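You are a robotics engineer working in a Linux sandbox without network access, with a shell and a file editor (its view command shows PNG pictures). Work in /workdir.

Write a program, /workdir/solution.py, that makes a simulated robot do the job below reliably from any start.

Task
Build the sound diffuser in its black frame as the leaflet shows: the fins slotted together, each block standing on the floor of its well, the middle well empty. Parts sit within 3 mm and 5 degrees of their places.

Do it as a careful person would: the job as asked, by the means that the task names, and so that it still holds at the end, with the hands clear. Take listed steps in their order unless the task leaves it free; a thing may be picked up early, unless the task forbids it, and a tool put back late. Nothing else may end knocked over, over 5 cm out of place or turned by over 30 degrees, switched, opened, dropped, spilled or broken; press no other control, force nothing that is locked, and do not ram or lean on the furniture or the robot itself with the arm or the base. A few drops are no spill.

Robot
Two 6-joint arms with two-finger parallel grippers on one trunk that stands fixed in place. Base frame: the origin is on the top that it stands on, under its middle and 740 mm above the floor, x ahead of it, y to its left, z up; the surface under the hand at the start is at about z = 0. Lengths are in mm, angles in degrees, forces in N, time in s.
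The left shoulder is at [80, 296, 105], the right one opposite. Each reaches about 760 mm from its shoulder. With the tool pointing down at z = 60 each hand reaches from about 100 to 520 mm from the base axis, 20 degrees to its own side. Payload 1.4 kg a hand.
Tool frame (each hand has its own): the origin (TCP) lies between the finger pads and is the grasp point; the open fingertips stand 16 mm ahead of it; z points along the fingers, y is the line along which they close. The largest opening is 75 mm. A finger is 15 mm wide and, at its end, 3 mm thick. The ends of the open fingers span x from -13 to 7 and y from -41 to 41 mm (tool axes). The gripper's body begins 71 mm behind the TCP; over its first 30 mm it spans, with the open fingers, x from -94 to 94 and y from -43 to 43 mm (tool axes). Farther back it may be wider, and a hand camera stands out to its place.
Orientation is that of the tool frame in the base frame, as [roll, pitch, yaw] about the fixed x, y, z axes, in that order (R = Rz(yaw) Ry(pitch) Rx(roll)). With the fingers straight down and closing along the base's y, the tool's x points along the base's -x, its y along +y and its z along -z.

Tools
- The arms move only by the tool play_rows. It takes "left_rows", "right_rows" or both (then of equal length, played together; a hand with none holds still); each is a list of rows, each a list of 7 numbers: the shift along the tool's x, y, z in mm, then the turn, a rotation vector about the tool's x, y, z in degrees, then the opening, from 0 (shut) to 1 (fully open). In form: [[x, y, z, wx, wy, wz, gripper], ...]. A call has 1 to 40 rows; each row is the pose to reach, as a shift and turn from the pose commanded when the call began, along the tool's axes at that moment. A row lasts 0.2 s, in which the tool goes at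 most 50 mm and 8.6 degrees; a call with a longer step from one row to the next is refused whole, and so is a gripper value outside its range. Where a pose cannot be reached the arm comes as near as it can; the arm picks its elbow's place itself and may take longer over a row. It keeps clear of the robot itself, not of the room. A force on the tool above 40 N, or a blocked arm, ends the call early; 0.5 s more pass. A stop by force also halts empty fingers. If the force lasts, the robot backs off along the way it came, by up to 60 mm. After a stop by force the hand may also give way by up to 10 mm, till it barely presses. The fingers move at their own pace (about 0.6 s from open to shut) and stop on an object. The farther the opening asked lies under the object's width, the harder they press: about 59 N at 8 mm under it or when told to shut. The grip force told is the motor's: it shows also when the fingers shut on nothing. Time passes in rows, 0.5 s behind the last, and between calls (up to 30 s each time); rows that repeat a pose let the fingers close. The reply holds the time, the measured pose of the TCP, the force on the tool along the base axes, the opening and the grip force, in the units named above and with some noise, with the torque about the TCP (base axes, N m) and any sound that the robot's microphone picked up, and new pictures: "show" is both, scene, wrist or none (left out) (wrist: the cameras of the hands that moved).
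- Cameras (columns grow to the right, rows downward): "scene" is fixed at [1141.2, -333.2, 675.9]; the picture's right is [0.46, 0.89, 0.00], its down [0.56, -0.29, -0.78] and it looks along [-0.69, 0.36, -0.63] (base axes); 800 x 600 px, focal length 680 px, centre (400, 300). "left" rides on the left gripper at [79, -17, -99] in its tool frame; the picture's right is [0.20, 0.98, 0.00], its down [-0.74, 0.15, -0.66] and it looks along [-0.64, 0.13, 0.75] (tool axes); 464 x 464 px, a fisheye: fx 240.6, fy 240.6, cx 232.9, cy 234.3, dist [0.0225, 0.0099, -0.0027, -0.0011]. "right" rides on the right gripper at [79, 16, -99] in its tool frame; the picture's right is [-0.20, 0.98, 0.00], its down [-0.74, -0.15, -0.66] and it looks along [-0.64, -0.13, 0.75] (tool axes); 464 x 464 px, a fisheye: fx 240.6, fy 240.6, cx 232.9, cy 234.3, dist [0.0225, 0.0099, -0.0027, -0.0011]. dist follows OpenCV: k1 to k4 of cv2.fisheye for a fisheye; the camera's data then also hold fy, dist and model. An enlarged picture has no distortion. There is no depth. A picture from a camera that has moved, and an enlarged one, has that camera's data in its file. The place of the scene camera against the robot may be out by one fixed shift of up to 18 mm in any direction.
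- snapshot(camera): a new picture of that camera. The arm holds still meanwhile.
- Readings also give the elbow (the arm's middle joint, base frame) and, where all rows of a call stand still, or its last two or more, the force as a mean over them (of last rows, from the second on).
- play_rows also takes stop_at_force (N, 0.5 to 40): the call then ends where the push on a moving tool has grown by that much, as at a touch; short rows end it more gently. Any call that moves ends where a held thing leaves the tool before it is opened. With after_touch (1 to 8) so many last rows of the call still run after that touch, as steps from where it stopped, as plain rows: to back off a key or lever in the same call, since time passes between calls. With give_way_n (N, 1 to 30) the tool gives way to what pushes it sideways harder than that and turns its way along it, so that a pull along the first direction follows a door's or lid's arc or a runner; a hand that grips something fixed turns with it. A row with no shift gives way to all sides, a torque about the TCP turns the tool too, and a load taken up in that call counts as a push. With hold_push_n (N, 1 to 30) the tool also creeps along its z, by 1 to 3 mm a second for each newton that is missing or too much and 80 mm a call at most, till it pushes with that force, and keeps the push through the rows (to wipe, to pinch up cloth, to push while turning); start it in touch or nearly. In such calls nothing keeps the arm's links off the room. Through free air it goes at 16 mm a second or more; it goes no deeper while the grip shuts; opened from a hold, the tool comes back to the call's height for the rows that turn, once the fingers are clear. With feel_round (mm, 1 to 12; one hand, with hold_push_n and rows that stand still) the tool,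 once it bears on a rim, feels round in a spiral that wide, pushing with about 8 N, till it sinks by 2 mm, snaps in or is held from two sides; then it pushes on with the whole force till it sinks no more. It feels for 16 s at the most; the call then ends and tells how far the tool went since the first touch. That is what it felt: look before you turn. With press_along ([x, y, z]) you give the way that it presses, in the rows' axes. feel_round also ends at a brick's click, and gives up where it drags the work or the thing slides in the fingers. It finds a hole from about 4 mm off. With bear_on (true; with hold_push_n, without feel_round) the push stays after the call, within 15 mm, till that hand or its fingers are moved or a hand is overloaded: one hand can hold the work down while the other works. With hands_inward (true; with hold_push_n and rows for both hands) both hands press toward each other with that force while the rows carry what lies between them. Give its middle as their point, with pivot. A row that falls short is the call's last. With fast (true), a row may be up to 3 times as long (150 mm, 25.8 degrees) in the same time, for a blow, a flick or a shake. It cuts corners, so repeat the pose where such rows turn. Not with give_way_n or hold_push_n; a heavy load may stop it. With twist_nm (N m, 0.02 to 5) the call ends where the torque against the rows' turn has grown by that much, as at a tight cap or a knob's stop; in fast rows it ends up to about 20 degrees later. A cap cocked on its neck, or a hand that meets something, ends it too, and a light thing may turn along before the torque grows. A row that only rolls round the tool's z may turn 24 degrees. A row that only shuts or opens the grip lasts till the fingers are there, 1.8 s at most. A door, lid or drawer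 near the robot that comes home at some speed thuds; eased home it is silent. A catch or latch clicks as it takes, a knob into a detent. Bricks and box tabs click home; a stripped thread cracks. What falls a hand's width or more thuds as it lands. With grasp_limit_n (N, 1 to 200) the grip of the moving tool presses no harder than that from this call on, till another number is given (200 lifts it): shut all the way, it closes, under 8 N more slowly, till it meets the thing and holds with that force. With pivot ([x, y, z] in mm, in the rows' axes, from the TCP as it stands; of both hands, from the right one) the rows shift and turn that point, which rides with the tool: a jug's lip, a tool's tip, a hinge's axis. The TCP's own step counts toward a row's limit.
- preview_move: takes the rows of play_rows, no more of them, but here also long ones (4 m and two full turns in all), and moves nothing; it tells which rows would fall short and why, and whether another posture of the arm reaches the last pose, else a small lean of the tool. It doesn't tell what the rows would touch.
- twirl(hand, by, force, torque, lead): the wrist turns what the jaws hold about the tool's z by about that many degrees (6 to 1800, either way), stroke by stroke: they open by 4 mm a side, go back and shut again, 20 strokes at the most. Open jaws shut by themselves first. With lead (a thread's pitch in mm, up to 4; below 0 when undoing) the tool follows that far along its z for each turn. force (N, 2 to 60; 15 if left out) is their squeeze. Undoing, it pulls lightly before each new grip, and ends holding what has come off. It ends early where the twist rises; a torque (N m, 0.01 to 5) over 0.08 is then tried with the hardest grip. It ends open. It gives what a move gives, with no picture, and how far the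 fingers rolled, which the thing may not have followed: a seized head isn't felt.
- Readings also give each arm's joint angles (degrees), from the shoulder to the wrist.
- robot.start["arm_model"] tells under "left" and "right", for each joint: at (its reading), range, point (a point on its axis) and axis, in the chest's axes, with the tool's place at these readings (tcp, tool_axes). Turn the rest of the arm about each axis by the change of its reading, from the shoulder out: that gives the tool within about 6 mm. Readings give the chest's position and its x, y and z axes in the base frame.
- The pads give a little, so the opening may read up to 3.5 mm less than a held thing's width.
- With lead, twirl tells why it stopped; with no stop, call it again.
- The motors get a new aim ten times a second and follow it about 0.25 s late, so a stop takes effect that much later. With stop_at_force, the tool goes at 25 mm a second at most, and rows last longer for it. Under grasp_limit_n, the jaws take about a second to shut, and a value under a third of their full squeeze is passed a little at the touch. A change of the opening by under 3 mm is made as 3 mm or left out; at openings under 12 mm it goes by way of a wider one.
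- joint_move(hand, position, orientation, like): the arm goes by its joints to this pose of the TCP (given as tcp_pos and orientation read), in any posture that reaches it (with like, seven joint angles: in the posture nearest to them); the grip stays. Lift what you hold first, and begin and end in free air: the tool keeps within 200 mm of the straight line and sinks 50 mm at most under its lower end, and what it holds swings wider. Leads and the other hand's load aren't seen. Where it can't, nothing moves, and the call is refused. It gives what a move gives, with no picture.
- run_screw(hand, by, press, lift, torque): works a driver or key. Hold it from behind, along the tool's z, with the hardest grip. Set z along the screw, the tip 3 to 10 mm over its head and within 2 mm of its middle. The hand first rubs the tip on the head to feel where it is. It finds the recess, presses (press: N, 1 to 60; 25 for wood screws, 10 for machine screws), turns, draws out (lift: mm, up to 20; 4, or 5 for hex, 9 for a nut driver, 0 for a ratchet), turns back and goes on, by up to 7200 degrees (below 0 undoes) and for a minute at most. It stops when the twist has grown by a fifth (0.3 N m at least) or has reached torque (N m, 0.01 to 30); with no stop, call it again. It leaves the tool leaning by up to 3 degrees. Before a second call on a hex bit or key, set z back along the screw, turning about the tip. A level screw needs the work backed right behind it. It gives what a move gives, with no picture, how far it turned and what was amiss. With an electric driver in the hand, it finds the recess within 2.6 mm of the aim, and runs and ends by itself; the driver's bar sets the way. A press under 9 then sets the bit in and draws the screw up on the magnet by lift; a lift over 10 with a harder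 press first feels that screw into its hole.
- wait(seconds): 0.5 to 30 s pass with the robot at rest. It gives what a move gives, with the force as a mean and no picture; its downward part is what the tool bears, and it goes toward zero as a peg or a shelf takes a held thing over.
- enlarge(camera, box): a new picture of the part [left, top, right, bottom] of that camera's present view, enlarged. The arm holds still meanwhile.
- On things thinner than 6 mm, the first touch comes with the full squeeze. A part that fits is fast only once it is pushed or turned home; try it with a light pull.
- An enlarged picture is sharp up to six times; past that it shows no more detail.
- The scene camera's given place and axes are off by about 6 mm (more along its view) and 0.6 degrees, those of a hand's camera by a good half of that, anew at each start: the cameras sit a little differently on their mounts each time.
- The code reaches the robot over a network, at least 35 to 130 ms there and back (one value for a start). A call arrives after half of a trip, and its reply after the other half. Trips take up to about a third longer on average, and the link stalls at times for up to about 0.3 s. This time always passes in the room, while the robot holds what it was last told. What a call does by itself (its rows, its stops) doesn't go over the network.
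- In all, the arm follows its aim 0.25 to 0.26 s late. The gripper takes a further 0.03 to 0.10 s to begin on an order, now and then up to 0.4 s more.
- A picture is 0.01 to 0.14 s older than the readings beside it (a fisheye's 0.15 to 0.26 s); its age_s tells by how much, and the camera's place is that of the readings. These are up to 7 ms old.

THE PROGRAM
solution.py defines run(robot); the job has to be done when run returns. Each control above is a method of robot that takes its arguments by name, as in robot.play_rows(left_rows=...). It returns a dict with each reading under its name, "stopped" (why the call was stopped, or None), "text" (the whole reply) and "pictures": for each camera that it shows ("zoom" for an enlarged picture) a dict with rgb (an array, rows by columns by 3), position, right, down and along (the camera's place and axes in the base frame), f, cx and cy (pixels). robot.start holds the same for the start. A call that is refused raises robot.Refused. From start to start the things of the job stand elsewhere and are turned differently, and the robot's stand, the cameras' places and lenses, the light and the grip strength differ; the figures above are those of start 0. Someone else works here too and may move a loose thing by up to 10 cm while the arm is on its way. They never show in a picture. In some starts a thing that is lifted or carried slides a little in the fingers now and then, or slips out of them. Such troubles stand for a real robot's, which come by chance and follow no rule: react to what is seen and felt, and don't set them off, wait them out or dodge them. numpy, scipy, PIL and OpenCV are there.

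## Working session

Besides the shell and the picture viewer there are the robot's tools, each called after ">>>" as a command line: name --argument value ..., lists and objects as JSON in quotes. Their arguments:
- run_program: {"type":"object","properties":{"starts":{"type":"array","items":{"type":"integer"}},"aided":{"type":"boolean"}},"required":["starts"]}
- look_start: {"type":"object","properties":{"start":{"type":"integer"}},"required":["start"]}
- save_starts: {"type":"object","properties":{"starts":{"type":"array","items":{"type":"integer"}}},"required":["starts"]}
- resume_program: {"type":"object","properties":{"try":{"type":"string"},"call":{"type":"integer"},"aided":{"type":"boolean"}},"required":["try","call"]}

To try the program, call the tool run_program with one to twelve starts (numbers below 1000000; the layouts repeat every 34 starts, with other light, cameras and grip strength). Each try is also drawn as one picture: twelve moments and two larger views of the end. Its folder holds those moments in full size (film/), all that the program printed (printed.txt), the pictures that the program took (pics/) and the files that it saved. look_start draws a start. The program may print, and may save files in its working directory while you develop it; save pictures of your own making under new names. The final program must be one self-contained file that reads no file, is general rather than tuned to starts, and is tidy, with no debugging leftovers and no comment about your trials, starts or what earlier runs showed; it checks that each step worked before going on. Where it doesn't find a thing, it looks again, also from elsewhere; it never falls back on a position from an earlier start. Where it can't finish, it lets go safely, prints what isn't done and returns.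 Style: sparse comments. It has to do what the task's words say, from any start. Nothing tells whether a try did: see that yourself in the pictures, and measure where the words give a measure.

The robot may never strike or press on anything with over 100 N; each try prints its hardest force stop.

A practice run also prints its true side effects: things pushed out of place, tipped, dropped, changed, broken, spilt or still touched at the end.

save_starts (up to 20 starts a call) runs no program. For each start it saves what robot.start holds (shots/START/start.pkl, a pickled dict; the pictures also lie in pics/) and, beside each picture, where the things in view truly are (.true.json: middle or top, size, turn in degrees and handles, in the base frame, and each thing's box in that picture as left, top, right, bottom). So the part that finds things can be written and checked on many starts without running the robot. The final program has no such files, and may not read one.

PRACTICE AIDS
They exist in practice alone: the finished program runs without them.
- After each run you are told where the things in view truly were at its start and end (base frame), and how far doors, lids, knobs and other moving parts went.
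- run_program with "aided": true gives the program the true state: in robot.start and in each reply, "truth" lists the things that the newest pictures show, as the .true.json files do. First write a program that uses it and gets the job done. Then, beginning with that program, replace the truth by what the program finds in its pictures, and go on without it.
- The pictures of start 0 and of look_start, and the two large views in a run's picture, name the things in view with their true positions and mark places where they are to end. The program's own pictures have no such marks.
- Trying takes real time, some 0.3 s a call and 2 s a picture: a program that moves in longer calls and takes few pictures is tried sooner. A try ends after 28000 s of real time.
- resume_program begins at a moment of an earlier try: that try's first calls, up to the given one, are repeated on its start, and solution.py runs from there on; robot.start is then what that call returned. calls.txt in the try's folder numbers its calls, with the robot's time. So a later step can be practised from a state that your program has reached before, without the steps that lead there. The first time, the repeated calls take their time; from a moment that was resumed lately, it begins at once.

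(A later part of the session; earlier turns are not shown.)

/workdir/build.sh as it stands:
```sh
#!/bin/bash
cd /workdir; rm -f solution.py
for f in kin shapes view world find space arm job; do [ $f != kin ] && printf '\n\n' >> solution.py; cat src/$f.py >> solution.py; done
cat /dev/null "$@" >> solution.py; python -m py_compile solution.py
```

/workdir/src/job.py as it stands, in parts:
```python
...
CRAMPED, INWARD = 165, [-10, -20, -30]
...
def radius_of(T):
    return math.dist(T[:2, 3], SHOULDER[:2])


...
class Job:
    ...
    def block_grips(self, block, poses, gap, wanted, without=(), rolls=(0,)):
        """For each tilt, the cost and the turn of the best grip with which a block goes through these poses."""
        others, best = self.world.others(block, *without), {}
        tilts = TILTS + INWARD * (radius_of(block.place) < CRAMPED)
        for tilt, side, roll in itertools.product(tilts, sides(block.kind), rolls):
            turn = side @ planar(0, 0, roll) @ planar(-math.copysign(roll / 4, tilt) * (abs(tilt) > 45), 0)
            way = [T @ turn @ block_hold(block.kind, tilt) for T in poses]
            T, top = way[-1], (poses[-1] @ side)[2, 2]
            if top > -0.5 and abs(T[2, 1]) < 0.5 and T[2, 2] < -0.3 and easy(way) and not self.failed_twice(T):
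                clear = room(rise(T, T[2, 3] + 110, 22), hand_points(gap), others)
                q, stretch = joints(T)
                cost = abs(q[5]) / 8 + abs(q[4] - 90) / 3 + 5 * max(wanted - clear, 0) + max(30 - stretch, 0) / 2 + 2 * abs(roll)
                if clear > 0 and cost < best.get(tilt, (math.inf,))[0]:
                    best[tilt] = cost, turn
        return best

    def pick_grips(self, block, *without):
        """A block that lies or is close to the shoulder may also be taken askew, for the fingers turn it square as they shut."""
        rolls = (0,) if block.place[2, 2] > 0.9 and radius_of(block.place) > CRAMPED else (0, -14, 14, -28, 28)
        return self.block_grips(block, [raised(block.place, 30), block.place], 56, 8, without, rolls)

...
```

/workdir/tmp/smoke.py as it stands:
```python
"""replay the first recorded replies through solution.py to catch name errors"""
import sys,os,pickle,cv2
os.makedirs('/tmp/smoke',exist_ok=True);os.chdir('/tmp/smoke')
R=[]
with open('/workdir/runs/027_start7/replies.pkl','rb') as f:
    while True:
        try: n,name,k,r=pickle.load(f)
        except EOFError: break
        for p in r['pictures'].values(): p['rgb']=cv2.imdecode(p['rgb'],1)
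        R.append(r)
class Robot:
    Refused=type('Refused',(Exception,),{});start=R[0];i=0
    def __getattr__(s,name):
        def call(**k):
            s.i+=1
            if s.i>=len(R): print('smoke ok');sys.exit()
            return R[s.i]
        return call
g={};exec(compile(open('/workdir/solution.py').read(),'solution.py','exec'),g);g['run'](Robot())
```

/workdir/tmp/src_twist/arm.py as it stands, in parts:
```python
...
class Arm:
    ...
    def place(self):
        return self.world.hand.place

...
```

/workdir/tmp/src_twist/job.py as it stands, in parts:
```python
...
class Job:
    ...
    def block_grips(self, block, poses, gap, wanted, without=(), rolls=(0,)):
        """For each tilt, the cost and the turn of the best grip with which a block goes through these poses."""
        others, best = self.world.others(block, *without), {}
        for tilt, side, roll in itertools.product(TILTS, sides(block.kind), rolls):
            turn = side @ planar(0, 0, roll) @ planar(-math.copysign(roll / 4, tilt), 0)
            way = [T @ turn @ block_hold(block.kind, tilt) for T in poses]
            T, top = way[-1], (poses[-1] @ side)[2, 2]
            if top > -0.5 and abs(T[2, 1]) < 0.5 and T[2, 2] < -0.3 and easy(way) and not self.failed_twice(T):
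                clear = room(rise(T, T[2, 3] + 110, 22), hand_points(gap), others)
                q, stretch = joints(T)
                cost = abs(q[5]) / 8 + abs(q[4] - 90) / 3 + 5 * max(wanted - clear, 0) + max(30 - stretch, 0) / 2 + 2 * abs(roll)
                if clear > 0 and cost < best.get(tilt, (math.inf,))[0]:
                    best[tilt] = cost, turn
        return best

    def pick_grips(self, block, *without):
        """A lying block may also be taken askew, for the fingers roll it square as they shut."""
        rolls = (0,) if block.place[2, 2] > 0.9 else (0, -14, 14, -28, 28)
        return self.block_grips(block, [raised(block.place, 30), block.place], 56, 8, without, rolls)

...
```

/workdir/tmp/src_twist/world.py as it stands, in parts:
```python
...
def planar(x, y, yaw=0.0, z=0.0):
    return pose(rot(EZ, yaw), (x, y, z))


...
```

```bash
cd /workdir && python - <<'E'
p='src/job.py'
s=open(p).read()
s=s.replace('''planar(-math.copysign(roll / 4, tilt) * (abs(tilt) > 45), 0)''','''planar(-math.copysign(roll / 4, tilt), 0)''')
s=s.replace('''"""A block that lies or is close to the shoulder may also be taken askew, for the fingers turn it square as they shut."""
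        rolls = (0,) if block.place[2, 2] > 0.9 and radius_of(block.place) > CRAMPED else (0, -14, 14, -28, 28)''','''"""A lying block may also be taken askew, for the fingers roll it square as they shut."""
        rolls = (0,) if block.place[2, 2] > 0.9 else (0, -14, 14, -28, 28)''')
open(p,'w').write(s)
E
diff -r src tmp/src_twist; cat tmp/t120.py; cat tmp/mock.py | head -120; cat src/job.py
```

```text
diff -r src/job.py tmp/src_twist/job.py
20,21d19
< # Within this distance of the shoulder the fingers may also lean toward the camera's side.
< CRAMPED, INWARD = 165, [-10, -20, -30]
316,317c314
<         tilts = TILTS + INWARD * (radius_of(block.place) < CRAMPED)
<         for tilt, side, roll in itertools.product(tilts, sides(block.kind), rolls):
---
>         for tilt, side, roll in itertools.product(TILTS, sides(block.kind), rolls):
diff -r src/kin.py tmp/src_twist/kin.py
77a78,89
> def cramp(T, q):
>     """How far the hand and its camera are from meeting the arm's own foot and shoulder."""
>     out = rot(EZ, q[0]) @ EX
>     upper = math.sin(math.radians(q[1])) * out + math.cos(math.radians(q[1])) * EZ
>     camera = apply(T, CAMERA)
>     from_foot = np.linalg.norm(camera - np.clip(camera, (20, -400, 0), (100, -200, 20))) - 52
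>     camera -= SHOULDER + 20 * out
>     from_upper = np.linalg.norm(camera - max(camera @ upper, 0) * upper) - 67
>     radius = math.dist(T[:2, 3], SHOULDER[:2])
>     return min(from_foot, from_upper, radius - 120, max(3 * (145 - q[2]), radius - 190))
> 
> 
diff -r src/space.py tmp/src_twist/space.py
64,75d63
< 
< 
< def cramp(T, q):
<     """How far the hand is from meeting the arm's own foot and upper arm."""
<     out = rot(EZ, q[0]) @ EX
<     upper = math.sin(math.radians(q[1])) * out + math.cos(math.radians(q[1])) * EZ
<     shape = hand_points(58)
<     P = apply(T, shape[:, :3])
<     from_foot = np.linalg.norm(P - np.clip(P, (20, -400, 0), (100, -200, 20)), axis=1) - np.where(shape[:, 3], 34, 20)
<     P -= SHOULDER + 20 * out
<     from_upper = np.linalg.norm(P - np.outer(np.maximum(P @ upper, 0), upper), axis=1) - 48.5
<     return (np.minimum(from_foot, from_upper) - shape[:, 3]).min()
__name__='x';exec(open('/workdir/tmp/mock.py').read())
rng=np.random.default_rng(int(sys.argv[1]))
for n in range(int(sys.argv[2])):
    job=state('067_start224/state245.pkl');job.arm.robot=r=Fake(job);job.arm.lead*=0;job.arm.aim=job.world.q.copy();r.T=chain(job.arm.aim)[0]
    b=job.loose('maple')[0];kind,seat=job.empty_seats()[0]
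    while True:
        az,rad=rng.uniform(-30,90),rng.uniform(95,170);p=SHOULDER+rot(EZ,az)@(rad,0,0);b.T=planar(*p[:2],rng.uniform(0,90))
        if (p[0]>128 or p[1]>-172) and room([b.T],balls(shell('maple')),job.world.others(b),False)>3: break
    used=[];tb=Job.take_block
    def take(self,block,picks,places):
        t=min(picks.keys()&places.keys(),key=lambda t:picks[t][0]+places[t][0]+abs(t-10)/2);used.append((t,round(picks[t][0])));tb(self,block,picks,places)
    Job.take_block=take;t=time.process_time()
    try: job.fill_well(kind,seat);res='ok'
    except Exception as e: res=repr(e)+' '.join(f'{f.name}:{f.lineno}' for f in traceback.extract_tb(e.__traceback__)[-3:])
    Job.take_block=tb;print(p[:2].round(),round(rad),used,res,round(time.process_time()-t))
"""dry run of the planning from a surveyed state: no pictures, ideal arm.  mock.py state.pkl ..."""
exec(open('/workdir/tmp/dev.py').read())
import traceback,time
class Fake:
    Refused=RuntimeError
    def __init__(s,job): s.job=job;s.T=chain(job.arm.aim)[0];s.gap=job.world.gap;s.n=0;s.t=0;s.least=99
    def reply(s):
        s.n+=1;s.t+=.7
        return dict(right_tcp_pos=s.T[:3,3],right_orientation=Rotation.from_matrix(s.T[:3,:3]).as_euler('xyz',degrees=True),right_finger_gap=s.gap,stopped=None,text='',right_gripper_force=55,right_ft_force=[0,0,0])
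    def joint_move(s,**k): return s.reply()
    def play_rows(s,right_rows,**k):
        w=right_rows[-1];s.T=s.T@pose(Rotation.from_rotvec(np.radians(w[3:6])).as_matrix(),w[:3]);s.t+=.2*len(right_rows)
        if w[6]>0: s.gap=w[6]*75
        elif s.gap>1 and s.was>0:
            p=apply(s.job.arm.place,(0,0,10));t=min(s.job.world.things,key=lambda t:room([pose(None,p)],np.zeros((1,4)),[t],False))
            s.gap=(3 if t.place[2,2]>.8 else 33) if t.kind in LENGTH else 11.8 if t.kind=='frame' else 35
        s.was=w[6];return s.reply()
    was=1
World.observe=World.seek=lambda *a,**k:True
Arm.look=lambda s:None;Job.sees_frame=lambda *a:True
def dry(path,verbose=False):
    job=state(path);job.arm.robot=r=Fake(job);job.arm.lead*=0;job.arm.aim=job.world.q.copy();r.T=chain(job.arm.aim)[0];t=time.process_time()
    try:
        job.work();print(path,'ok',r.n,round(r.t),'cpu',round(time.process_time()-t),np.round(apart(job.frame.place,job.home)))
    except Exception as e: print(path,len(job.empty_seats()),repr(e),' '.join(f'{f.name}:{f.lineno}' for f in traceback.extract_tb(e.__traceback__)[-4:]))
    return job
if __name__=='__main__':
    for p in sys.argv[1:]: dry(p[5:] if p.startswith('runs/') else p)
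# The job

# The leaflet's view from above.
PATTERN = [['padauk', 'maple', 'walnut', 'bamboo', 'padauk'],
           ['bamboo', 'walnut', None, 'padauk', 'maple'],
           ['walnut', 'maple', 'bamboo', 'maple', 'walnut']]
SEATS = ([('long', planar(0, y * PITCH, 0, FLOOR)) for y in (0.5, -0.5)] +
         [('short', planar(x * PITCH, 0, 90, FLOOR)) for x in (1.5, 0.5, -0.5, -1.5)] +
         [(kind, planar((c - 2) * PITCH, (1 - r) * PITCH, 0, FLOOR))
          for kind in HEIGHT for c in range(4, -1, -1) for r in range(3) if PATTERN[r][c] == kind])
LOOKOUTS = [pose(tool_axes(heading, tilt) @ rot(EX, swing), p) for p, heading, tilt, swing in (
    ((330, -190, 270), -65, -20, -28), ((305, -38, 325), -57, -21, -28), ((520, -90, 250), -60, -15, -42),
    ((440, -300, 300), -90, -10, -40), ((240, 20, 250), -30, -25, -20))]
PARTS = [*LENGTH, *HEIGHT]
TABLE = (50, 820, -410, 300)
# Seen from the rack: where the frame is out of the hand's way, and where a fin is stood for a new grip.
ASIDE, STAND = planar(-280, -200, -12), planar(-275, -325, -8)
GRIP_DEPTH = {'maple': 13.0, 'bamboo': 15.0, 'padauk': 15.0, 'walnut': 22.0}
TILTS = [*range(0, 135, 5), *range(-120, -45, 10)]
# Within this distance of the shoulder the fingers may also lean toward the camera's side.
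CRAMPED, INWARD = 165, [-10, -20, -30]
NUDGED = 8, 8
QUARTERS = [planar(0, 0, 90 * k) for k in range(4)]
NOTHING = np.zeros((0, 4))


def choose(options):
    for option in options:
        return option
    raise Trouble('a place is out of reach')


def upright(T, z=0.0):
    return planar(*T[:2, 3], yaw_of(T), z)


def raised(T, z):
    return moved(T, (0, 0, z))


def radius_of(T):
    return math.dist(T[:2, 3], SHOULDER[:2])


def bearing(point):
    return math.degrees(math.atan2(point[1] - SHOULDER[1], point[0] - SHOULDER[0]))


def outward(T):
    """The pose, turned end for end if its x points toward the shoulder."""
    return T if T[:2, 0] @ (T[:2, 3] - SHOULDER[:2]) > 0 else T @ QUARTERS[2]


def vantage(point, turn, distance):
    """A pose of the hand at which its camera sees that point past the fingers."""
    R = tool_axes(bearing(point) + turn, np.interp(math.dist(point[:2], SHOULDER[:2]), (500, 700), (25, 55)))
    return within_reach(pose(R, point - R @ (*CAMERA[:2], distance)))


def lying(kind):
    """The pose of a block that lies along x, its middle over the origin."""
    return pose(rot(EY, 90), (-HEIGHT[kind] / 2, 0, BLOCK / 2))


def sides(kind):
    """The turns that bring a block into its own place again."""
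    return [flip @ quarter for flip in (np.eye(4), pose(rot(EX, 180), (0, 0, HEIGHT[kind]))) for quarter in QUARTERS]


def hold(tilt, x, low):
    """A grip in a thing's own frame: the fingertips stand at x and reach down to the height low."""
    R = tool_axes(0, tilt)
    tips = np.array([(-5, 0, 16), (6, 0, 16)]) @ R.T
    return pose(R, (x - (R @ (-1, 0, 10))[0], 0, low - tips[:, 2].min()))


def middle_hold(tilt):
    """A grip on a fin that keeps the fingers inside its middle well."""
    return hold(tilt, (tilt - 19) / 7, FIN_HEIGHT - 14)


def block_hold(kind, tilt):
    return hold(tilt, 0, HEIGHT[kind] - GRIP_DEPTH[kind])


class Job:
    def __init__(self, robot):
        start = robot.start
        reading, pic = read_pose(start), start['pictures']['right']
        self.world = World(reading, inv(reading) @ View(pic).T)
        self.world.observe(self.world.view(pic), self.world.hand)
        self.arm = Arm(robot, self.world)
        self.frame = self.rack = self.home = None
        self.sights, self.tried = [], []

    def loose(self, *kinds):
        return [t for t in self.world.things if t.kind in kinds and t.parent in (None, self.rack)]

    def seated(self, *kinds):
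        return [t for t in self.world.things if t.kind in kinds and t.parent and t.parent is self.frame]

    def missing(self, kind):
        return sum(k == kind for k, _ in SEATS) - sum(t.kind == kind for t in self.world.things)

    def empty_seats(self):
        return [(kind, seat) for kind, seat in SEATS if all(apart(t.T, seat)[0] > 15 for t in self.seated(kind))]

    # Looking

    def try_out(self, view, kind, guesses, least, doubt, parent=None):
        """Add a thing to the world at the guess that the picture bears out best, if it does."""
        if guesses:
            thing = self.world.add(kind, guesses[0], parent, 0, 0)
            if self.world.seek(view, thing, guesses, least, doubt):
                return thing
            self.world.remove(thing)

    def find_frame(self, view, like, hidden):
        if self.frame and self.sees_frame(view):
            return True
        facing = yaw_of(self.frame.T) if self.frame else 0
        guesses = [T @ planar(0, 0, 180 * round((facing - yaw_of(T)) / 180))
                   for _, T in spot(view, like['black'], hidden, (*FRAME_SIZE, RIM), 9, (250, 750, -400, 200))[:4]]
        if guesses and self.frame:
            return self.world.seek(view, self.frame, guesses, 0.4, (20, 5))
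        if guesses:
            self.frame = self.try_out(view, 'frame', guesses, 0.4, (20, 5))
        return bool(guesses and self.frame)

    def find_rack(self, view, like, hidden):
        for _, T in spot(view, like['fin'], hidden, (110, 215, 30), 9, (600, 900, -300, 200))[:1]:
            self.rack = self.world.add('rack', T @ planar(0, 0, -180 * round(yaw_of(T) / 180)), None, 0, 0)
            for y in RACK_SLOTS:
                self.world.add('short', planar(0, y, 0, RACK_FLOOR), self.rack, (1, 0.3, 0), 0)
            self.world.seek(view, self.rack, [self.rack.T], 0.2, (10, 5))

    def sort_fins(self, view):
        """Tell the long fins in the rack from the short ones by their overhang."""
        like = likeness(view)['fin']
        overhang = [(x, 0, z) for x in (-95, -88, -81, -74) for z in (12, 20, 28)]
        for fin in sorted(self.loose(*LENGTH), key=lambda f: -lookup(view, like, apply(f.place, overhang)).mean())[:2]:
            fin.kind = 'long'
        self.world.observe(view, self.rack)

    def find_blocks(self, view, like, hidden, kind):
        height = HEIGHT[kind]
        spots = spot(view, like[kind], hidden, (BLOCK, BLOCK, height), 3.5, TABLE)
        if self.home is not None:
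            spots += [(score, T @ lying(kind)) for score, T in spot(view, like[kind], hidden, (height, BLOCK, BLOCK), 3.5, TABLE)]
        spots.sort(key=lambda s: -s[0])
        while self.missing(kind):
            guesses = [T for score, T in spots if score > 0.52 and room([T], core(kind), self.world.things, False) > 0]
            if not (guesses and self.try_out(view, kind, guesses[:10], 0.47, (5, 8))):
                break

    def sight(self):
        """Take a picture and keep it, with the likeness of its colours and with what the hand hides."""
        arm, view = self.arm, self.arm.look()
        if not arm.load:
            self.world.observe(view, self.world.hand)
        self.sights.append((view, likeness(view), covered(view, self.world.bodies([arm.load] if arm.load else []))))
        return self.sights[-1]

    def survey(self):
        """Look over the table from three places, or from more if need be, and find the loose things anew."""
        arm, world = self.arm, self.world
        arm.lift(max(200 - arm.place[2, 3], 20))
        arm.anchor()
        stale, frame_seen, self.sights = self.loose(*HEIGHT), False, []
        for k, goal in enumerate(LOOKOUTS):
            if k > 2 and frame_seen and self.rack and self.missing('short') >= 0 and not any(map(self.missing, HEIGHT)):
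                break
            if room([goal], arm.outline(), self.world.others(world.hand)) < 15:
                continue
            arm.travel(goal)
            while stale:
                world.remove(stale.pop())
            view, like, hidden = self.sight()
            frame_seen |= self.find_frame(view, like, hidden)
            if self.rack:
                world.observe(view, self.rack, 0.3)
            for block in self.loose(*HEIGHT):
                fit = world.fit(view, block)
                if not world.accept(view, fit, 0.3) and fit.count > 30:
                    world.remove(block)
            if not self.rack:
                self.find_rack(view, like, hidden)
            if not self.loose('leaflet'):
                score, T = spot_leaflet(view, like['paper'])
                if score > 0.55:
                    world.add('leaflet', T, None, 0, 0)
            for kind in filter(self.missing, HEIGHT):
                self.find_blocks(view, like, hidden, kind)
            if k >= 2 and self.missing('short') < 0:
                self.sort_fins(view)
        if not (frame_seen and self.rack):
            raise Trouble('the frame or the rack is not to be seen')
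        if self.home is None:
            self.home = self.frame.place

    def look_at(self, point, turn, distance):
        arm = self.arm
        arm.opening = OPEN
        goals = (vantage(point, turn, distance + more) for more in range(0, 200, 40))
        arm.travel(choose(T for T in goals if room([T], arm.outline(), self.world.things) > 12))
        return self.sight()[0]

    def find_seated(self, kind):
        """Look whether a missing part stands in its seat."""
        for turn in (-40, 40):
            view = self.look_at(apply(self.frame.place, (0, 0, 60)), turn, 170)
            self.check_frame(view)
        return self.try_out(view, kind, [seat for k, seat in self.empty_seats() if k == kind], 0.55, None, self.frame)

    def find_fin(self, kind):
        """Look closely for a missing fin along the rack's empty grooves and where fins are stood."""
        view = self.look_at(apply(self.rack.place, (-70, 0, 20)), 10, 90)
        self.world.observe(view, self.rack)
        taken = [fin.T[1, 3] for fin in self.loose(*LENGTH) if fin.parent]
        grooves = [planar(x, y, 0, RACK_FLOOR) for y in RACK_SLOTS for x in range(-90, 21, 10) if all(abs(y - t) > 10 for t in taken)]
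        stand = self.rack.place @ STAND
        return (self.try_out(view, kind, grooves, 0.38, ((4, 0.3, 0), 0), self.rack) or
                self.try_out(self.look_at(stand[:3, 3], 30, 150), kind, [stand], 0.5, NUDGED))

    def find_tumbled(self, kind):
        """Look closely for a missing part that lies anyhow on other things."""
        world, size = self.world, np.ptp(extent(kind), axis=0)
< truncated lines 308-576 >
...ay], hand_points(width + 18), stuck) > 8)
        self.clear(np.vstack([self.fin_space(), swept(way[1:], balls(shell('frame'))), swept([T @ grip for T in way], hand_points(width))]))
        arm.opening = width + 18
        arm.travel(raised(frame.place @ grip, 40))
        self.check_frame(arm.look())
        arm.line(raised(frame.place @ grip, 20), frame.place @ grip, mm=8)
        self.shut_on(width)
        held, shift = inv(arm.place) @ frame.place, (goal - frame.place)[:3, 3]
        arm.line(moved(goal, 9 * shift / np.linalg.norm(shift) - EZ) @ inv(held), mm=8, learn=0)
        self.world.leave(frame, upright(arm.place @ held), (4, 4, 0), (0, 0, 4))
        arm.grip(width + 14)
        arm.lift(60)
        self.check_frame(arm.look())

    def push_home(self):
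        """Push the finished diffuser toward its first place, with both fingertips on its wall."""
        arm, frame = self.arm, self.frame
        push = planar(0, -FRAME_SIZE[1] / 2 - 6, 90) @ hold(52, 0, 15)
        turn = np.clip(yaw_of(inv(frame.place) @ self.home), -10, 10)
        goal = planar(*self.home[:2, 3], yaw_of(frame.place) + turn) @ push
        arm.opening = OPEN
        arm.travel(raised(frame.place @ planar(0, -25) @ push, 25))
        self.check_frame(arm.look())
        arm.line(frame.place @ planar(0, -12) @ push, frame.place @ push, goal, mm=8, learn=0)
        arm.line(moved(goal, 0.8 * (goal - arm.place)[:3, 3] * (1, 1, 0)), mm=8, learn=0)
        self.world.leave(frame, upright(arm.place @ inv(push)), (6, 6, 0), (0, 0, 5))
        arm.line(raised(frame.place @ planar(0, -30) @ push, 30), learn=0)
        self.check_frame(arm.look())

    # Fins

    def fin_way(self, fin):
        """Poses of the hand that take a fin out of the rack. The farther it is, the less of its corner is pinched, and the more askew."""
        pinches = ([(depth, 0, 0) for depth in range(26, 13, -3)] + [(14, 2, 2), (14, 4, 2)] +
                   [(12 - skew / 6, skew, 2) for skew in range(4, 15, 2)] + [(10, 12, twist) for twist in range(4, 25, 2)])
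        for (depth, skew, twist), tilt in itertools.product(pinches, np.arange(52, 61, 0.5)):
            corner = fin.place @ planar(depth - LENGTH[fin.kind] / 2, 0, 0, FIN_HEIGHT - 2.5 - 0.6 * depth)
            # Without the twist, this roll lays the fingertip's edge flat on the fin.
            R = rot(EX, skew / math.tan(math.radians(tilt)) + twist) @ tool_axes(skew, tilt)
            first, square = (corner @ pose(S, -16 * S[:, 2]) for S in (R, tool_axes(0, tilt + skew / 6)))
            if apply(first, CAMERA)[2] > 20.5 and easy([first], 7 - skew / 5):
                out = choose(T for T in (moved(square, (-back, 0, 14)) for back in range(8, 110, 3)) if easy([T], 12))
                return [first, moved(first, (-0.5 * skew, 0, 2)), out, moved(out, (-20, 0, 45))]
        raise Trouble('a fin is out of reach')

    def stand_space(self, kind, stand):
        poses = [stand @ hold(54, x - LENGTH[kind] / 2, 13) for x in (5, 35, 65)]
        return np.vstack([swept(poses, hand_points(24)), swept([stand], balls(shell(kind)) + (0, 0, 0, 20))])

    def fin_space(self):
        """Balls that fill the room which the hand needs till all fins are out of the rack."""
        clouds = [NOTHING]
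        for fin in self.loose(*LENGTH):
            if fin.parent:
                poses = [moved(T, (-back, 0, 0)) for T in self.fin_way(fin)[:3] for back in (0, 22)]
                clouds += [swept(poses, hand_points(24)), self.stand_space(fin.kind, self.rack.place @ STAND)]
        return np.vstack(clouds)

    def draw_fin(self, fin):
        arm, world = self.arm, self.world
        arm.opening = 24
        arm.travel(moved(self.fin_way(fin)[0], fin.place[:3, :3] @ (-22, 0, 22)))
        view = arm.look()
        world.observe(view, self.rack)
        world.observe(view, fin)
        first, *out = self.fin_way(fin)
        arm.line(moved(first, fin.place[:3, :3] @ (-11, 0, 5)), mm=4, learn=0)
        arm.creep(first)
        arm.grip(0)
        self.attach(fin)
        if world.gap < 1.5:
            raise Trouble('the fingers missed a fin')
        arm.line(*out, mm=5, learn=0)

    def stand_fin(self, fin, stand):
        """Set a fin down on its edge, far end first where the camera would else touch the table. A light grip lets it level itself."""
        low = max(23 - apply(self.carry(fin, stand), CAMERA)[2], 0)
        pitch = math.degrees(low / (LENGTH[fin.kind] + 110))
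        self.set_down(fin, stand @ turned(np.eye(4), EY, pitch, (LENGTH[fin.kind] / 2, 0, 0)), 13, 12)
        fin.T = upright(fin.T)

    def edge_grip(self, fin):
        """A grip across a lying fin, near an end and as deep as what it lies on allows, if there is one."""
        fixed = [t for t in self.world.others(fin) if t.kind not in HEIGHT]
        face = pose(rot(EX, -math.copysign(90, fin.place[2, 1])), EZ * FIN_HEIGHT / 2)
        for low, tilt, end in itertools.product((-8, -5, -2), range(20, 57, 2), QUARTERS[::2]):
            grip = face @ end @ hold(tilt, 14 - LENGTH[fin.kind] / 2, low)
            T = fin.place @ grip
            if easy([T, raised(T, 15)], 6) and room([T], hand_points(46), fixed) > -2:
                return grip

    def perch(self, fin, grip, block):
        """A pose of a fin on top of this block, to which the grip brings it and from which it can be pinched anew, if there is one."""
        others = self.world.others(fin, block)
        for yaw in sorted(range(-165, 181, 15), key=abs):
            T = planar(*block.place[:2, 3], yaw, HEIGHT[block.kind])
            poses = [T @ grip, T @ grip @ pose(None, -30 * EZ), outward(T) @ hold(52, 22 - LENGTH[fin.kind] / 2, 12)]
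            if (easy([raised(P, z) for P in poses for z in (0, 60)]) and room(poses, hand_points(52), others) > 12
                    and room([T], balls(shell(fin.kind)), others) > 12):
                return T

    def right_fin(self, fin):
        """Take a lying fin by its edges and stand it on a walnut block, where the level hand is clear of the table."""
        arm, world, grip = self.arm, self.world, self.edge_grip(fin)
        if grip is None:
            raise Trouble('a lying fin is out of reach')
        cloud = np.vstack([self.stand_space(fin.kind, self.rack.place @ STAND), swept(rise(fin.place @ grip, 100, 30), hand_points(52))])
        self.clear(cloud)
        walnuts = [block for block in self.loose('walnut') if abs(block.place[2, 2]) > 0.99]
        if all(self.perch(fin, grip, block) is None for block in walnuts):
            grid = (Thing('walnut', planar(x, y, bearing((x, y)))) for x in range(420, 580, 25) for y in range(-100, 101, 25))
            spots = [spot.T for spot in grid if room([np.eye(4)], cloud, [spot], False) > 15
                     and room([spot.T], balls(shell('walnut')), world.things, False) > 30 and self.perch(fin, grip, spot) is not None]
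            any(self.shift_block(block, spots) for block in walnuts)
        block, perch = choose((block, T) for block in walnuts if (T := self.perch(fin, grip, block)) is not None)
        arm.opening = 52
        arm.travel(within_reach(raised(fin.place @ grip, 30)))
        self.check_part(arm.look(), fin, 0.3, NUDGED)
        arm.line(raised(fin.place @ grip, 12), mm=4, learn=0)
        arm.creep(raised(fin.place @ grip, -3))
        self.shut_on(FIN_HEIGHT)
        self.attach(fin)
        arm.lift(30)
        arm.travel(self.carry(fin, raised(perch, 25)), 24)
        view = arm.look()
        self.check_part(view, block, 0.25, NUDGED)
        self.check_held(view, fin)
        self.set_down(fin, planar(*block.place[:2, 3], yaw_of(perch), perch[2, 3]), 52)
        fin.T = outward(fin.T)
        arm.line(arm.place @ pose(None, -30 * EZ), mm=5, learn=0)

    def middle_grip(self, fin, seat):
        """A grip on the middle of a standing fin that also serves in its seat, if there is one."""
        return next((g for g in map(middle_hold, range(10, 54, 2))
                     if easy([raised(T @ g, z) for T in (fin.place, self.frame.place @ seat) for z in (0, 55)], 7)), None)

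    def grip_middle(self, fin, seat):
        """Take a standing fin by its middle."""
        arm, world = self.arm, self.world
        grip, foot = self.middle_grip(fin, seat), fin.place[2, 3]
        if grip is None:
            raise Trouble('the middle of a fin is out of reach')
        if arm.opening != 13:
            arm.opening = 30
            arm.travel(within_reach(raised(fin.place @ grip, 35)))
            self.check_part(arm.look(), fin, 0.35, NUDGED)
        for _ in range(3):
            arm.line(fin.place @ moved(grip, (-15, 0, -4 if arm.opening == 13 else 16)), fin.place @ grip, mm=6)
            self.shut_on(4)
            self.attach(fin)
            view = arm.look()
            self.check_frame(view)
            if not world.seek(view, fin, [fin.T @ planar(x, 0) for x in range(-15, 16, 3)], 0.3, ((1, 0, 0), 0)):
                raise Trouble('a fin is not seen in the fingers')
            if abs((inv(fin.T) - grip)[0, 3]) < 4:
                return arm.lift(30)
            arm.grip(13)
            world.leave(fin, upright(fin.place, foot), (1, 1, 0), (0, 0, 1))
        raise Trouble('the fingers miss the middle of a fin')

    def seat_fin(self, fin, seat):
        """Dip the near end into its groove, draw it against the groove's back, level the fin and push it down."""
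        arm = self.arm
        lean, clear, dip, entry, back, side = (3, 28, 12, 2, 2, 0) if fin.kind == 'long' else (6, 45, 19, -0.3, 1, 0.7)
        aim, near_end = side * EY, -LENGTH[fin.kind] / 2 * EX

        def at(x, z, pitch=lean, yaw=0):
            return self.carry(fin, self.frame.place @ seat @ turned(pose(rot(EY, -pitch), aim + (x, 0, z)), EZ, yaw, near_end))

        arm.travel(within_reach(at(entry, clear + 10)), 10)
        for swing, gain in ((0, 0.12), (1.5, 0.12), (-1.5, 0.01), (0, 0.01)):
            self.watch(fin, 8, gain)
            arm.line(at(entry, clear), at(back, dip), mm=4, learn=0)
            self.watch(fin)
            miss = apply(inv(self.frame.place @ seat), fin.place[:3, 3]) - back * EX
            arm.line(at(-5, dip), at(-5, 9, 0, swing), at(-4.5, 6, 0, -swing), at(-4, 1, 0), at(-1, -9, 0), mm=2.5, learn=0)
            self.watch(fin)
            if self.height_over(fin, seat) < 4:
                return self.release(fin, seat, 16)
            aim = aim - np.clip(miss, -2, 2) * (1, 1, 0)
            arm.line(raised(arm.place, 20), within_reach(at(entry, clear + 10)), mm=8)
        raise Trouble('a fin does not go in')

    def fill_grooves(self, kind, seat):
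        if self.frame_astray():
            self.move_frame(self.rack.place @ ASIDE)
        fin = min(self.loose(kind), key=lambda f: (f.place[2, 2] < 0.8 and self.edge_grip(f) is None, bool(f.parent), f.place[1, 3]))
        if fin.parent:
            self.clear(self.fin_space())
        elif fin.place[2, 2] < 0.8:
            self.right_fin(fin)
        if radius_of(fin.place) > 560 or self.middle_grip(fin, seat) is None:
            self.draw_fin(fin)
            self.arm.travel(self.carry(fin, raised(self.rack.place @ STAND, 35)), 24)
            self.check_frame(self.arm.look())
            self.stand_fin(fin, self.rack.place @ STAND)
        self.grip_middle(fin, seat)
        self.seat_fin(fin, seat)

    # The whole job

    def put_down(self, thing):
        """Leave the held thing at a free place on the table."""
        arm, others = self.arm, self.world.others(thing)
        if thing.kind in LENGTH:
            drag = [Thing('frame', T) for T in between(self.frame.place, self.rack.place @ ASIDE, 25, 6)]
            stands = [self.rack.place @ moved(STAND, (x, y, 0)) for x in (0, -40, 40) for y in range(0, 320, 20)]
            stand = max((T for T in stands if easy([self.carry(thing, T)])),
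                        key=lambda T: min(room([np.eye(4)], self.stand_space(thing.kind, T), others + drag, False), 5))
            arm.travel(self.carry(thing, raised(stand, 35)), 24)
            self.stand_fin(thing, stand)
            arm.grip(24)
            return arm.lift(45)
        places = (T @ side for laid in (np.eye(4), lying(thing.kind))
                  for T in self.free_spots(thing, NOTHING, laid) for side in sides(thing.kind))
        self.put_block(thing, choose(T for T in places if easy([self.carry(thing, raised(T, z)) for z in (0, 25)])
                                     and room([self.carry(thing, T)], hand_points(52), others) > 3))

    def recover(self):
        arm = self.arm
        if arm.load and arm.grip(0) < 1.5:
            self.world.remove(arm.load)
        if not arm.load:
            arm.grip(min(max(self.world.gap + 12, 24), OPEN))
        self.survey()
        if arm.load:
            self.put_down(arm.load)

    def work(self):
        for kind in filter(self.missing, PARTS):
            if not (self.find_seated(kind) or kind in LENGTH and self.find_fin(kind)):
                part = self.find_tumbled(kind)
                if part and kind in HEIGHT:
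                    self.dig_out(part)
        for kind, seat in self.empty_seats():
            if not self.loose(kind):
                raise Trouble(f'no {kind} part is to be seen')
            (self.fill_grooves if kind in LENGTH else self.fill_well)(kind, seat)
            self.tried = []
        for _ in range(3):
            if (inv(self.frame.place) @ self.home)[1, 3] > 20:
                self.push_home()
        self.arm.travel(LOOKOUTS[0])

    def let_go(self):
        """Leave whatever is held, at a free place or else on what lies below it, and raise the hand."""
        arm = self.arm
        with contextlib.suppress(Trouble, ValueError):
            if arm.load:
                self.put_down(arm.load)
        with contextlib.suppress(Trouble):
            if arm.load:
                drop = swept([arm.place], arm.outline())[:, 2].min()
                arm.line(raised(arm.place, -drop), mm=4, learn=0, stop_at_force=15)
        with contextlib.suppress(Trouble):
            arm.grip(min(self.world.gap + 12, OPEN))
            arm.lift(max(200 - arm.place[2, 3], 20))

    def finish(self, step):
        """Work on through setbacks, looking anew after each, till all is done or one part has failed too often."""
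        setbacks = collections.Counter()
        while max(setbacks.values(), default=0) < 8:
            try:
                step()
                return self.work()
            except (Trouble, ValueError) as trouble:
                print(f'Setback: {trouble}')
                setbacks[len(self.empty_seats())] += 1
                step = self.recover
        self.let_go()


def run(robot):
    job = Job(robot)
    park_left(robot)
    job.finish(job.survey)
    left = collections.Counter(kind for kind, _ in job.empty_seats())
    if left:
        print('Not done. Parts still to be placed:', ', '.join(f'{n} {kind}' for kind, n in left.items()))
    else:
        print('The diffuser is built.')
```

```bash
cd /workdir && ./build.sh tmp/devrun.py && python tmp/smoke.py; ls runs | tail -30; (timeout 500 python tmp/mock.py $(ls -d runs/067_start2{15,16,17,18,19,20}/state009.pkl) > tmp/m1.txt 2>&1 &  timeout 500 python tmp/mock.py $(ls -d runs/067_start2{21,22,23,24,25,26}/state009.pkl) > tmp/m2.txt 2>&1; wait); cat tmp/m1.txt tmp/m2.txt
```

```text
smoke ok
061_start204
061_start205
061_start206
061_start207
061_start208
061_start209
061_start210
061_start211
061_start213
061_start214
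062_start211
063_start211
064_start211
065_start211
066_start211
067_start215
067_start216
067_start217
067_start218
067_start219
067_start220
067_start221
067_start222
067_start223
067_start224
067_start225
067_start226
068_start224
069_start224
070_start224
067_start215/state009.pkl ok 261 672 cpu 26 [1. 0.]
067_start216/state009.pkl ok 253 655 cpu 20 [1. 0.]
067_start217/state009.pkl ok 253 639 cpu 19 [2. 0.]
067_start218/state009.pkl ok 269 693 cpu 30 [0. 4.]
067_start219/state009.pkl ok 261 650 cpu 24 [2. 6.]
067_start220/state009.pkl ok 261 668 cpu 24 [ 2. 11.]
067_start221/state009.pkl ok 262 667 cpu 27 [1. 4.]
067_start222/state009.pkl ok 262 658 cpu 24 [2. 7.]
067_start223/state009.pkl ok 253 641 cpu 18 [ 1. 12.]
067_start224/state009.pkl ok 261 660 cpu 23 [1. 0.]
067_start225/state009.pkl ok 261 653 cpu 24 [2. 9.]
067_start226/state009.pkl ok 253 649 cpu 20 [ 2. 13.]
```

```bash
cd /workdir && rm -rf tmp/src_near && cp -r src tmp/src_near && (timeout 400 python tmp/t120.py 0 14 > tmp/m1.txt 2>&1 & timeout 400 python tmp/t120.py 1 14 > tmp/m2.txt 2>&1; wait); cat tmp/m1.txt tmp/m2.txt | cut -c1-200
```

```text
[ 139. -217.] 115 [(0, 4)] ok 1
[ 198. -373.] 156 [(5, 9)] ok 1
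[ 170. -198.] 150 [(5, 11)] ok 1
[ 218. -325.] 160 [(10, 5)] ok 1
[ 186. -287.] 127 [(-30, 12)] ok 1
[ 200. -338.] 145 [(5, 9)] ok 1
[ 149. -214.] 124 [(5, 6)] ok 1
[  66. -154.] 146 [] Trouble('a maple block is out of reach')<module>:13 fill_well:447 dig_out:466 7
[ 135. -201.] 124 [(10, 7)] ok 1
[ 134. -188.] 134 [(5, 4)] ok 1
[ 202. -223.] 162 [(10, 6)] ok 1
[ 194. -269.] 138 [(5, 9)] ok 1
[ 150. -221.] 120 [] Trouble('a maple block is out of reach')<module>:13 fill_well:447 dig_out:466 7
[ 208. -354.] 157 [(5, 12)] ok 1
[ 202. -213.] 166 [(10, 3)] ok 1
[ 195. -368.] 152 [(5, 10)] ok 1
[ 212. -274.] 154 [(5, 9)] ok 1
[ 156. -257.] 105 [] Trouble('a maple block is out of reach')<module>:13 fill_well:447 dig_out:466 7
[ 174. -311.] 115 [(-30, 9)] ok 1
[ 191. -292.] 131 [(-10, 10)] ok 1
[  72. -151.] 149 [] Trouble('a maple block is out of reach')<module>:13 fill_well:447 dig_out:466 7
[ 167. -294.] 107 [] Trouble('a maple block is out of reach')<module>:13 fill_well:447 dig_out:466 7
[ 148. -245.] 104 [] Trouble('a maple block is out of reach')<module>:13 fill_well:447 dig_out:466 7
[ 182. -357.] 135 [(5, 8)] ok 1
[ 192. -355.] 143 [(5, 10)] ok 1
[ 146. -225.] 115 [(-10, 6)] ok 1
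[ 174. -231.] 133 [(10, 9)] ok 1
[ 213. -333.] 156 [(5, 10)] ok 1
```

```bash
cd /workdir && sed -n 200,480p src/job.py
```

```text
    def look_at(self, point, turn, distance):
        arm = self.arm
        arm.opening = OPEN
        goals = (vantage(point, turn, distance + more) for more in range(0, 200, 40))
        arm.travel(choose(T for T in goals if room([T], arm.outline(), self.world.things) > 12))
        return self.sight()[0]

    def find_seated(self, kind):
        """Look whether a missing part stands in its seat."""
        for turn in (-40, 40):
            view = self.look_at(apply(self.frame.place, (0, 0, 60)), turn, 170)
            self.check_frame(view)
        return self.try_out(view, kind, [seat for k, seat in self.empty_seats() if k == kind], 0.55, None, self.frame)

    def find_fin(self, kind):
        """Look closely for a missing fin along the rack's empty grooves and where fins are stood."""
        view = self.look_at(apply(self.rack.place, (-70, 0, 20)), 10, 90)
        self.world.observe(view, self.rack)
        taken = [fin.T[1, 3] for fin in self.loose(*LENGTH) if fin.parent]
        grooves = [planar(x, y, 0, RACK_FLOOR) for y in RACK_SLOTS for x in range(-90, 21, 10) if all(abs(y - t) > 10 for t in taken)]
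        stand = self.rack.place @ STAND
        return (self.try_out(view, kind, grooves, 0.38, ((4, 0.3, 0), 0), self.rack) or
                self.try_out(self.look_at(stand[:3, 3], 30, 150), kind, [stand], 0.5, NUDGED))

    def find_tumbled(self, kind):
        """Look closely for a missing part that lies anyhow on other things."""
        world, size = self.world, np.ptp(extent(kind), axis=0)
        known = world.bodies([t for t in world.things if t.kind == kind or kind in LENGTH and t is not self.frame])[:-1]
        colours = ('fin', 'maple') if kind in LENGTH else (kind,)
        score, T = spot_tumbled([(view, np.where(hidden | covered(view, known), np.float32(0.4), sum(map(like.get, colours))))
                                 for view, like, hidden in self.sights], size, TABLE)
        T, part = outward(T), None
        for turn in (30, -30) if score > 0.25 else ():
            view = self.look_at(apply(T, size * EZ / 2), turn, 120)
            self.sees_frame(view)
            if part:
                world.observe(view, part, 0.35)
            else:
                part = self.try_out(view, kind, [T, T @ pose(rot(EX, 180), size * EZ)], 0.4, ((5, 4, 4), 6))
        return part

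    def sees_frame(self, view):
        self.world.loosen(self.frame, (0.4, 0.4, 0), (0, 0, 0.2))
        fit = self.world.best_fit(view, self.frame, NUDGED)
        jumped = fit.doubt and apart(fit.D @ self.frame.place, self.frame.place)[0] > 12
        return not jumped and self.world.accept(view, fit, 0.34)

    def check_frame(self, view):
        if not self.sees_frame(view):
            raise Trouble('the frame is not where it was')

    def check_part(self, view, part, least, doubt=None):
        if not self.world.observe(view, part, least, doubt):
            self.world.remove(part)
            raise Trouble(f'a {part.kind} part is not where it was')

    def check_held(self, view, thing, slide=8, gain=0.12):
        across = np.rint(np.abs(thing.T[1, :3]))
        doubt = (5, 5, slide) * (1 - across), 8 * across
        if not self.world.observe(view, thing, 0.25, doubt, gain):
            swings = [turned(thing.T, EY, degrees, (0, 0, 10)) for degrees in range(-90, 91, 15)]
            swung = self.world.seek(view, thing, swings, 0.35, doubt)
            raise Trouble(f'a {thing.kind} part ' + ('has swung round in the fingers' if swung else 'is not seen in the fingers'))

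    def watch(self, thing, slide=0, gain=0.12):
        """See anew how the held part stands to the frame. How far it has slid down shows only while its foot is free."""
        view = self.arm.look()
        self.check_frame(view)
        self.check_held(view, thing, slide, gain)

    def height_over(self, thing, seat):
        """How far the higher end of a part stands above its seat."""
        half = LENGTH.get(thing.kind, 0) / 2
        return apply(inv(self.frame.place @ seat) @ thing.place, [(-half, 0, 0), (half, 0, 0)])[:, 2].max()

    # Holding

    def failed_twice(self, T):
        """Whether the hand has gripped twice near this pose since the last part was seated."""
        return sum(mm < 15 and degrees < 12 for mm, degrees in (apart(T, old) for old in self.tried)) > 1

    def shut_on(self, width):
        if not -2.5 < self.arm.grip(0) - width < 4:
            raise Trouble('the fingers missed')

    def attach(self, thing):
        """Note that the fingers have squared and centred a thing between them."""
        T = inv(self.arm.place) @ thing.place
        k = np.abs(T[1, :3]).argmax()
        T = turned(T, np.cross(T[:3, k] * np.sign(T[1, k]), EY), math.degrees(1), (0, 0, 10))
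        T = moved(T, -apply(T, core(thing.kind)[0, :3]) * EY)
        self.world.put(thing, T, self.world.hand, 1.5 - 1.1 * np.eye(3)[k], 0.7)

    def carry(self, thing, T):
        """The pose of the hand at which the held thing stands at T."""
        return T @ inv(thing.T)

    def set_down(self, thing, T, opening, squeeze=FULL_SQUEEZE):
        arm = self.arm
        goal = self.carry(thing, T)
        arm.line(raised(goal, 15), raised(goal, -2), mm=5, learn=0, squeeze=squeeze)
        high = (arm.place - goal)[2, 3]
        if high > 17:
            arm.lift(30)
            raise Trouble('something is in the way')
        if high > 6:
            arm.line(raised(arm.place, -2), learn=0, squeeze=squeeze)
        self.world.leave(thing, moved(T, (thing.place - T)[:3, 3] * (1, 1, 0)), *level_sigmas(T, 1.5, 1.5))
        arm.grip(opening)

    # Blocks

    def block_grips(self, block, poses, gap, wanted, without=(), rolls=(0,)):
        """For each tilt, the cost and the turn of the best grip with which a block goes through these poses."""
        others, best = self.world.others(block, *without), {}
        tilts = TILTS + INWARD * (radius_of(block.place) < CRAMPED)
        for tilt, side, roll in itertools.product(tilts, sides(block.kind), rolls):
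            turn = side @ planar(0, 0, roll) @ planar(-math.copysign(roll / 4, tilt), 0)
            way = [T @ turn @ block_hold(block.kind, tilt) for T in poses]
            T, top = way[-1], (poses[-1] @ side)[2, 2]
            if top > -0.5 and abs(T[2, 1]) < 0.5 and T[2, 2] < -0.3 and easy(way) and not self.failed_twice(T):
                clear = room(rise(T, T[2, 3] + 110, 22), hand_points(gap), others)
                q, stretch = joints(T)
                cost = abs(q[5]) / 8 + abs(q[4] - 90) / 3 + 5 * max(wanted - clear, 0) + max(30 - stretch, 0) / 2 + 2 * abs(roll)
                if clear > 0 and cost < best.get(tilt, (math.inf,))[0]:
                    best[tilt] = cost, turn
        return best

    def pick_grips(self, block, *without):
        """A lying block may also be taken askew, for the fingers roll it square as they shut."""
        rolls = (0,) if block.place[2, 2] > 0.9 else (0, -14, 14, -28, 28)
        return self.block_grips(block, [raised(block.place, 30), block.place], 56, 8, without, rolls)

    def take_block(self, block, picks, places):
        """Lift a block with the best grip that also serves where it goes, and name its sides as they will stand there."""
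        arm = self.arm
        tilt = min(picks.keys() & places.keys(), key=lambda t: picks[t][0] + places[t][0] + abs(t - 10) / 2)
        grip = picks[tilt][1] @ block_hold(block.kind, tilt)
        self.tried.append(block.place @ grip)
        arm.opening = 58
        arm.travel(within_reach(raised(block.place @ grip, 40)))
        self.check_part(arm.look(), block, 0.45 if block.place[2, 3] < 8 and block.place[2, 2] > 0.99 else 0.3, NUDGED)
        goal = block.place @ grip
        arm.line(moved(goal, 22 * (EZ - goal[2, 1] * goal[:3, 1])), goal, mm=8)
        self.shut_on(BLOCK)
        block.T = block.T @ picks[tilt][1] @ inv(places[tilt][1])
        self.attach(block)
        arm.lift(25)

    def free_spots(self, block, cloud, laid):
        """Places for a block on the table, outside that cloud, the roomiest first."""
        others, body = self.world.others(block), balls(shell(block.kind))
        spots = [planar(x, y, bearing((x, y))) @ laid
                 for x in range(150, 700, 15) for y in np.arange((self.rack.place @ STAND)[1, 3], 150, 15)]

        def merit(T):
            free = min(room([T], body, others, False), room([np.eye(4)], cloud, [Thing(block.kind, T)], False) + 20)
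            return min(free, 45) - abs(radius_of(T) - 300) / 40

        return sorted((T for T in spots if 200 < radius_of(T) < 570), key=merit, reverse=True)[:60:4]

    def put_block(self, block, T):
        self.arm.travel(self.carry(block, raised(T, 25)), 24)
        self.check_held(self.arm.look(), block)
        self.set_down(block, T, 52)
        self.arm.lift(35)

    def shift_block(self, block, spots):
        """Bring a block to the first of these places that a grip serves."""
        picks = self.pick_grips(block)
        for T in spots if picks else ():
            places = self.block_grips(block, [raised(T, 25), T], 52, 6)
            if picks.keys() & places.keys() and any(0 <= tilt < 70 for tilt in places):
                self.take_block(block, picks, places)
                self.put_block(block, T)
                return True
        return False

    def set_aside(self, block, cloud=NOTHING):
        """Stand a block at a free place. One that lies and can't be stood up at once is laid where it can."""
        return any(self.shift_block(block, self.free_spots(block, cloud, laid)) for laid in (np.eye(4), QUARTERS[1] @ lying(block.kind)))

    def way_in(self, seat):
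        """Poses of a block, seen from its seat: leaning, it dips into the well, slides against the fins there and is righted."""
        def beside(d):
            return max([HEIGHT[t.kind] for t in self.seated(*HEIGHT) if math.dist(t.T[:3, 3], seat[:3, 3] + PITCH * d) < 15] + [44])

        inner = np.r_[np.abs(seat[:2, 3]) < (1.5 * PITCH, 0.5 * PITCH), False]
        side = np.where(inner, [1 if beside(e) < beside(-e) else -1 for e in (EX, EY, EZ)], -np.sign(seat[:3, 3])) * (1, 1, 0)
        hover = max(map(beside, (EX, -EX, EY, -EY))) + 12
        steps = ((0, -4, hover, 0), (0, -4, 42, 7), (-3.5, -4, 38, 7), (-3.5, -4, 27, 7), (5.5, 5, 27, 7), (4, 4, 22, 1.5),
                 (1, 1, 12, 0), (0, 0, -8, 0))
        return [moved(turned(np.eye(4), np.cross(EZ, side * inner), lean, side * BLOCK / 2), side * np.where(inner, a, b) + z * EZ)
                for a, b, z, lean in steps]

    def seat_block(self, block, seat):
        arm, way = self.arm, self.way_in(seat)

        def at(step, shift=(0, 0, 0)):
            return self.carry(block, self.frame.place @ seat @ moved(step, shift))

        arm.travel(within_reach(raised(at(way[0]), 15)), 28)
        for shift, yaw in (((0, 0, 0), 0), ((1.5, 1.5, -2), 1.5), ((-1.5, -1.5, -2), -1.5)):
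            self.watch(block, 8)
            arm.line(at(way[0], (0, 0, -6)), at(way[1]), mm=6, learn=0)
            self.watch(block)
            arm.line(*(at(planar(0, 0, yaw) @ step, shift) for step in way[2:]), mm=2.5, learn=0)
            self.watch(block)
            if self.height_over(block, seat) < 6:
                return self.release(block, seat, 46)
            arm.line(raised(arm.place, 15), at(way[0]), mm=8)
        raise Trouble(f'a {block.kind} block does not go in')

    def release(self, part, seat, opening):
        """Let go of a part in its seat. If it is then seen to stand high, press it down once more."""
        arm, grip = self.arm, self.arm.place
        for again in range(3):
            if again:
                arm.line(raised(grip, 15), grip, mm=8)
                arm.grip(0)
                arm.line(raised(grip, -12), mm=3, learn=0)
            arm.line(arm.place, learn=0)
            arm.grip(opening)
            self.world.put(part, seat, self.frame, 0.3, 0.3)
            arm.lift(40)
            view = arm.look()
            self.check_frame(view)
            self.check_part(view, part, 0.2, ((0, 0, 4), (0, 2, 0)))
            if self.height_over(part, seat) < 3:
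                return self.world.put(part, seat, self.frame, 0.3, 0.3)
        self.world.remove(part)
        raise Trouble(f'a {part.kind} part stays above its seat')

    def fill_well(self, kind, seat):
        for _ in range(4):
            blocks = sorted(self.loose(kind), key=lambda b: radius_of(b.place))
            way = [self.frame.place @ seat @ step for step in self.way_in(seat)[:-1] + [np.eye(4)]]
            places = self.block_grips(blocks[0], way, 44, 3)
            for block in blocks:
                picks = self.pick_grips(block)
                if picks.keys() & places.keys():
                    self.take_block(block, picks, places)
                    return self.seat_block(block, seat)
            if self.frame_astray() and self.pick_grips(blocks[0]):
                self.move_frame(self.rack.place @ ASIDE)
            else:
                self.dig_out(blocks[0])
        raise Trouble(f'no grip brings a {kind} block into its well')

    def dig_out(self, block):
        """Set a block aside, after moving the neighbours or the frame that keep the fingers from it."""
        body = swept([block.place], balls(shell(block.kind)))

        def gap(thing):
            return room([np.eye(4)], body, [thing], False)

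        for _ in range(4):
            if self.set_aside(block):
                return
            near = sorted((other for other in self.loose(*HEIGHT) if other is not block and gap(other) < 70), key=gap)
            if self.pick_grips(block, *near):
                any(self.set_aside(other, body + (0, 0, 0, 70)) for other in near)
            elif body[:, 2].min() < 8 and self.pick_grips(block, self.frame, *near):
                goals = [self.frame.place @ turn @ planar(50, 0) @ inv(turn) for turn in QUARTERS]
                self.move_frame(max(goals, key=lambda T: gap(Thing('frame', T))), block)
        raise Trouble(f'a {block.kind} block is out of reach')

    # The frame

    def frame_astray(self):
        mm, degrees = apart(self.frame.place, self.rack.place @ ASIDE)
        return mm > 22 or degrees > 7

    def handles(self):
        """Grips on the frame's wall or on a part in it, with what they hold and its width."""
        for tilt in range(10, 56, 5):
            yield planar(0, 6 - FRAME_SIZE[1] / 2) @ hold(tilt, 0, FLOOR + 5), self.frame, 12
            for fin in self.seated('long'):
                yield fin.T @ middle_hold(tilt), fin, 4
            for block, quarter in itertools.product(self.seated(*HEIGHT), QUARTERS):
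```

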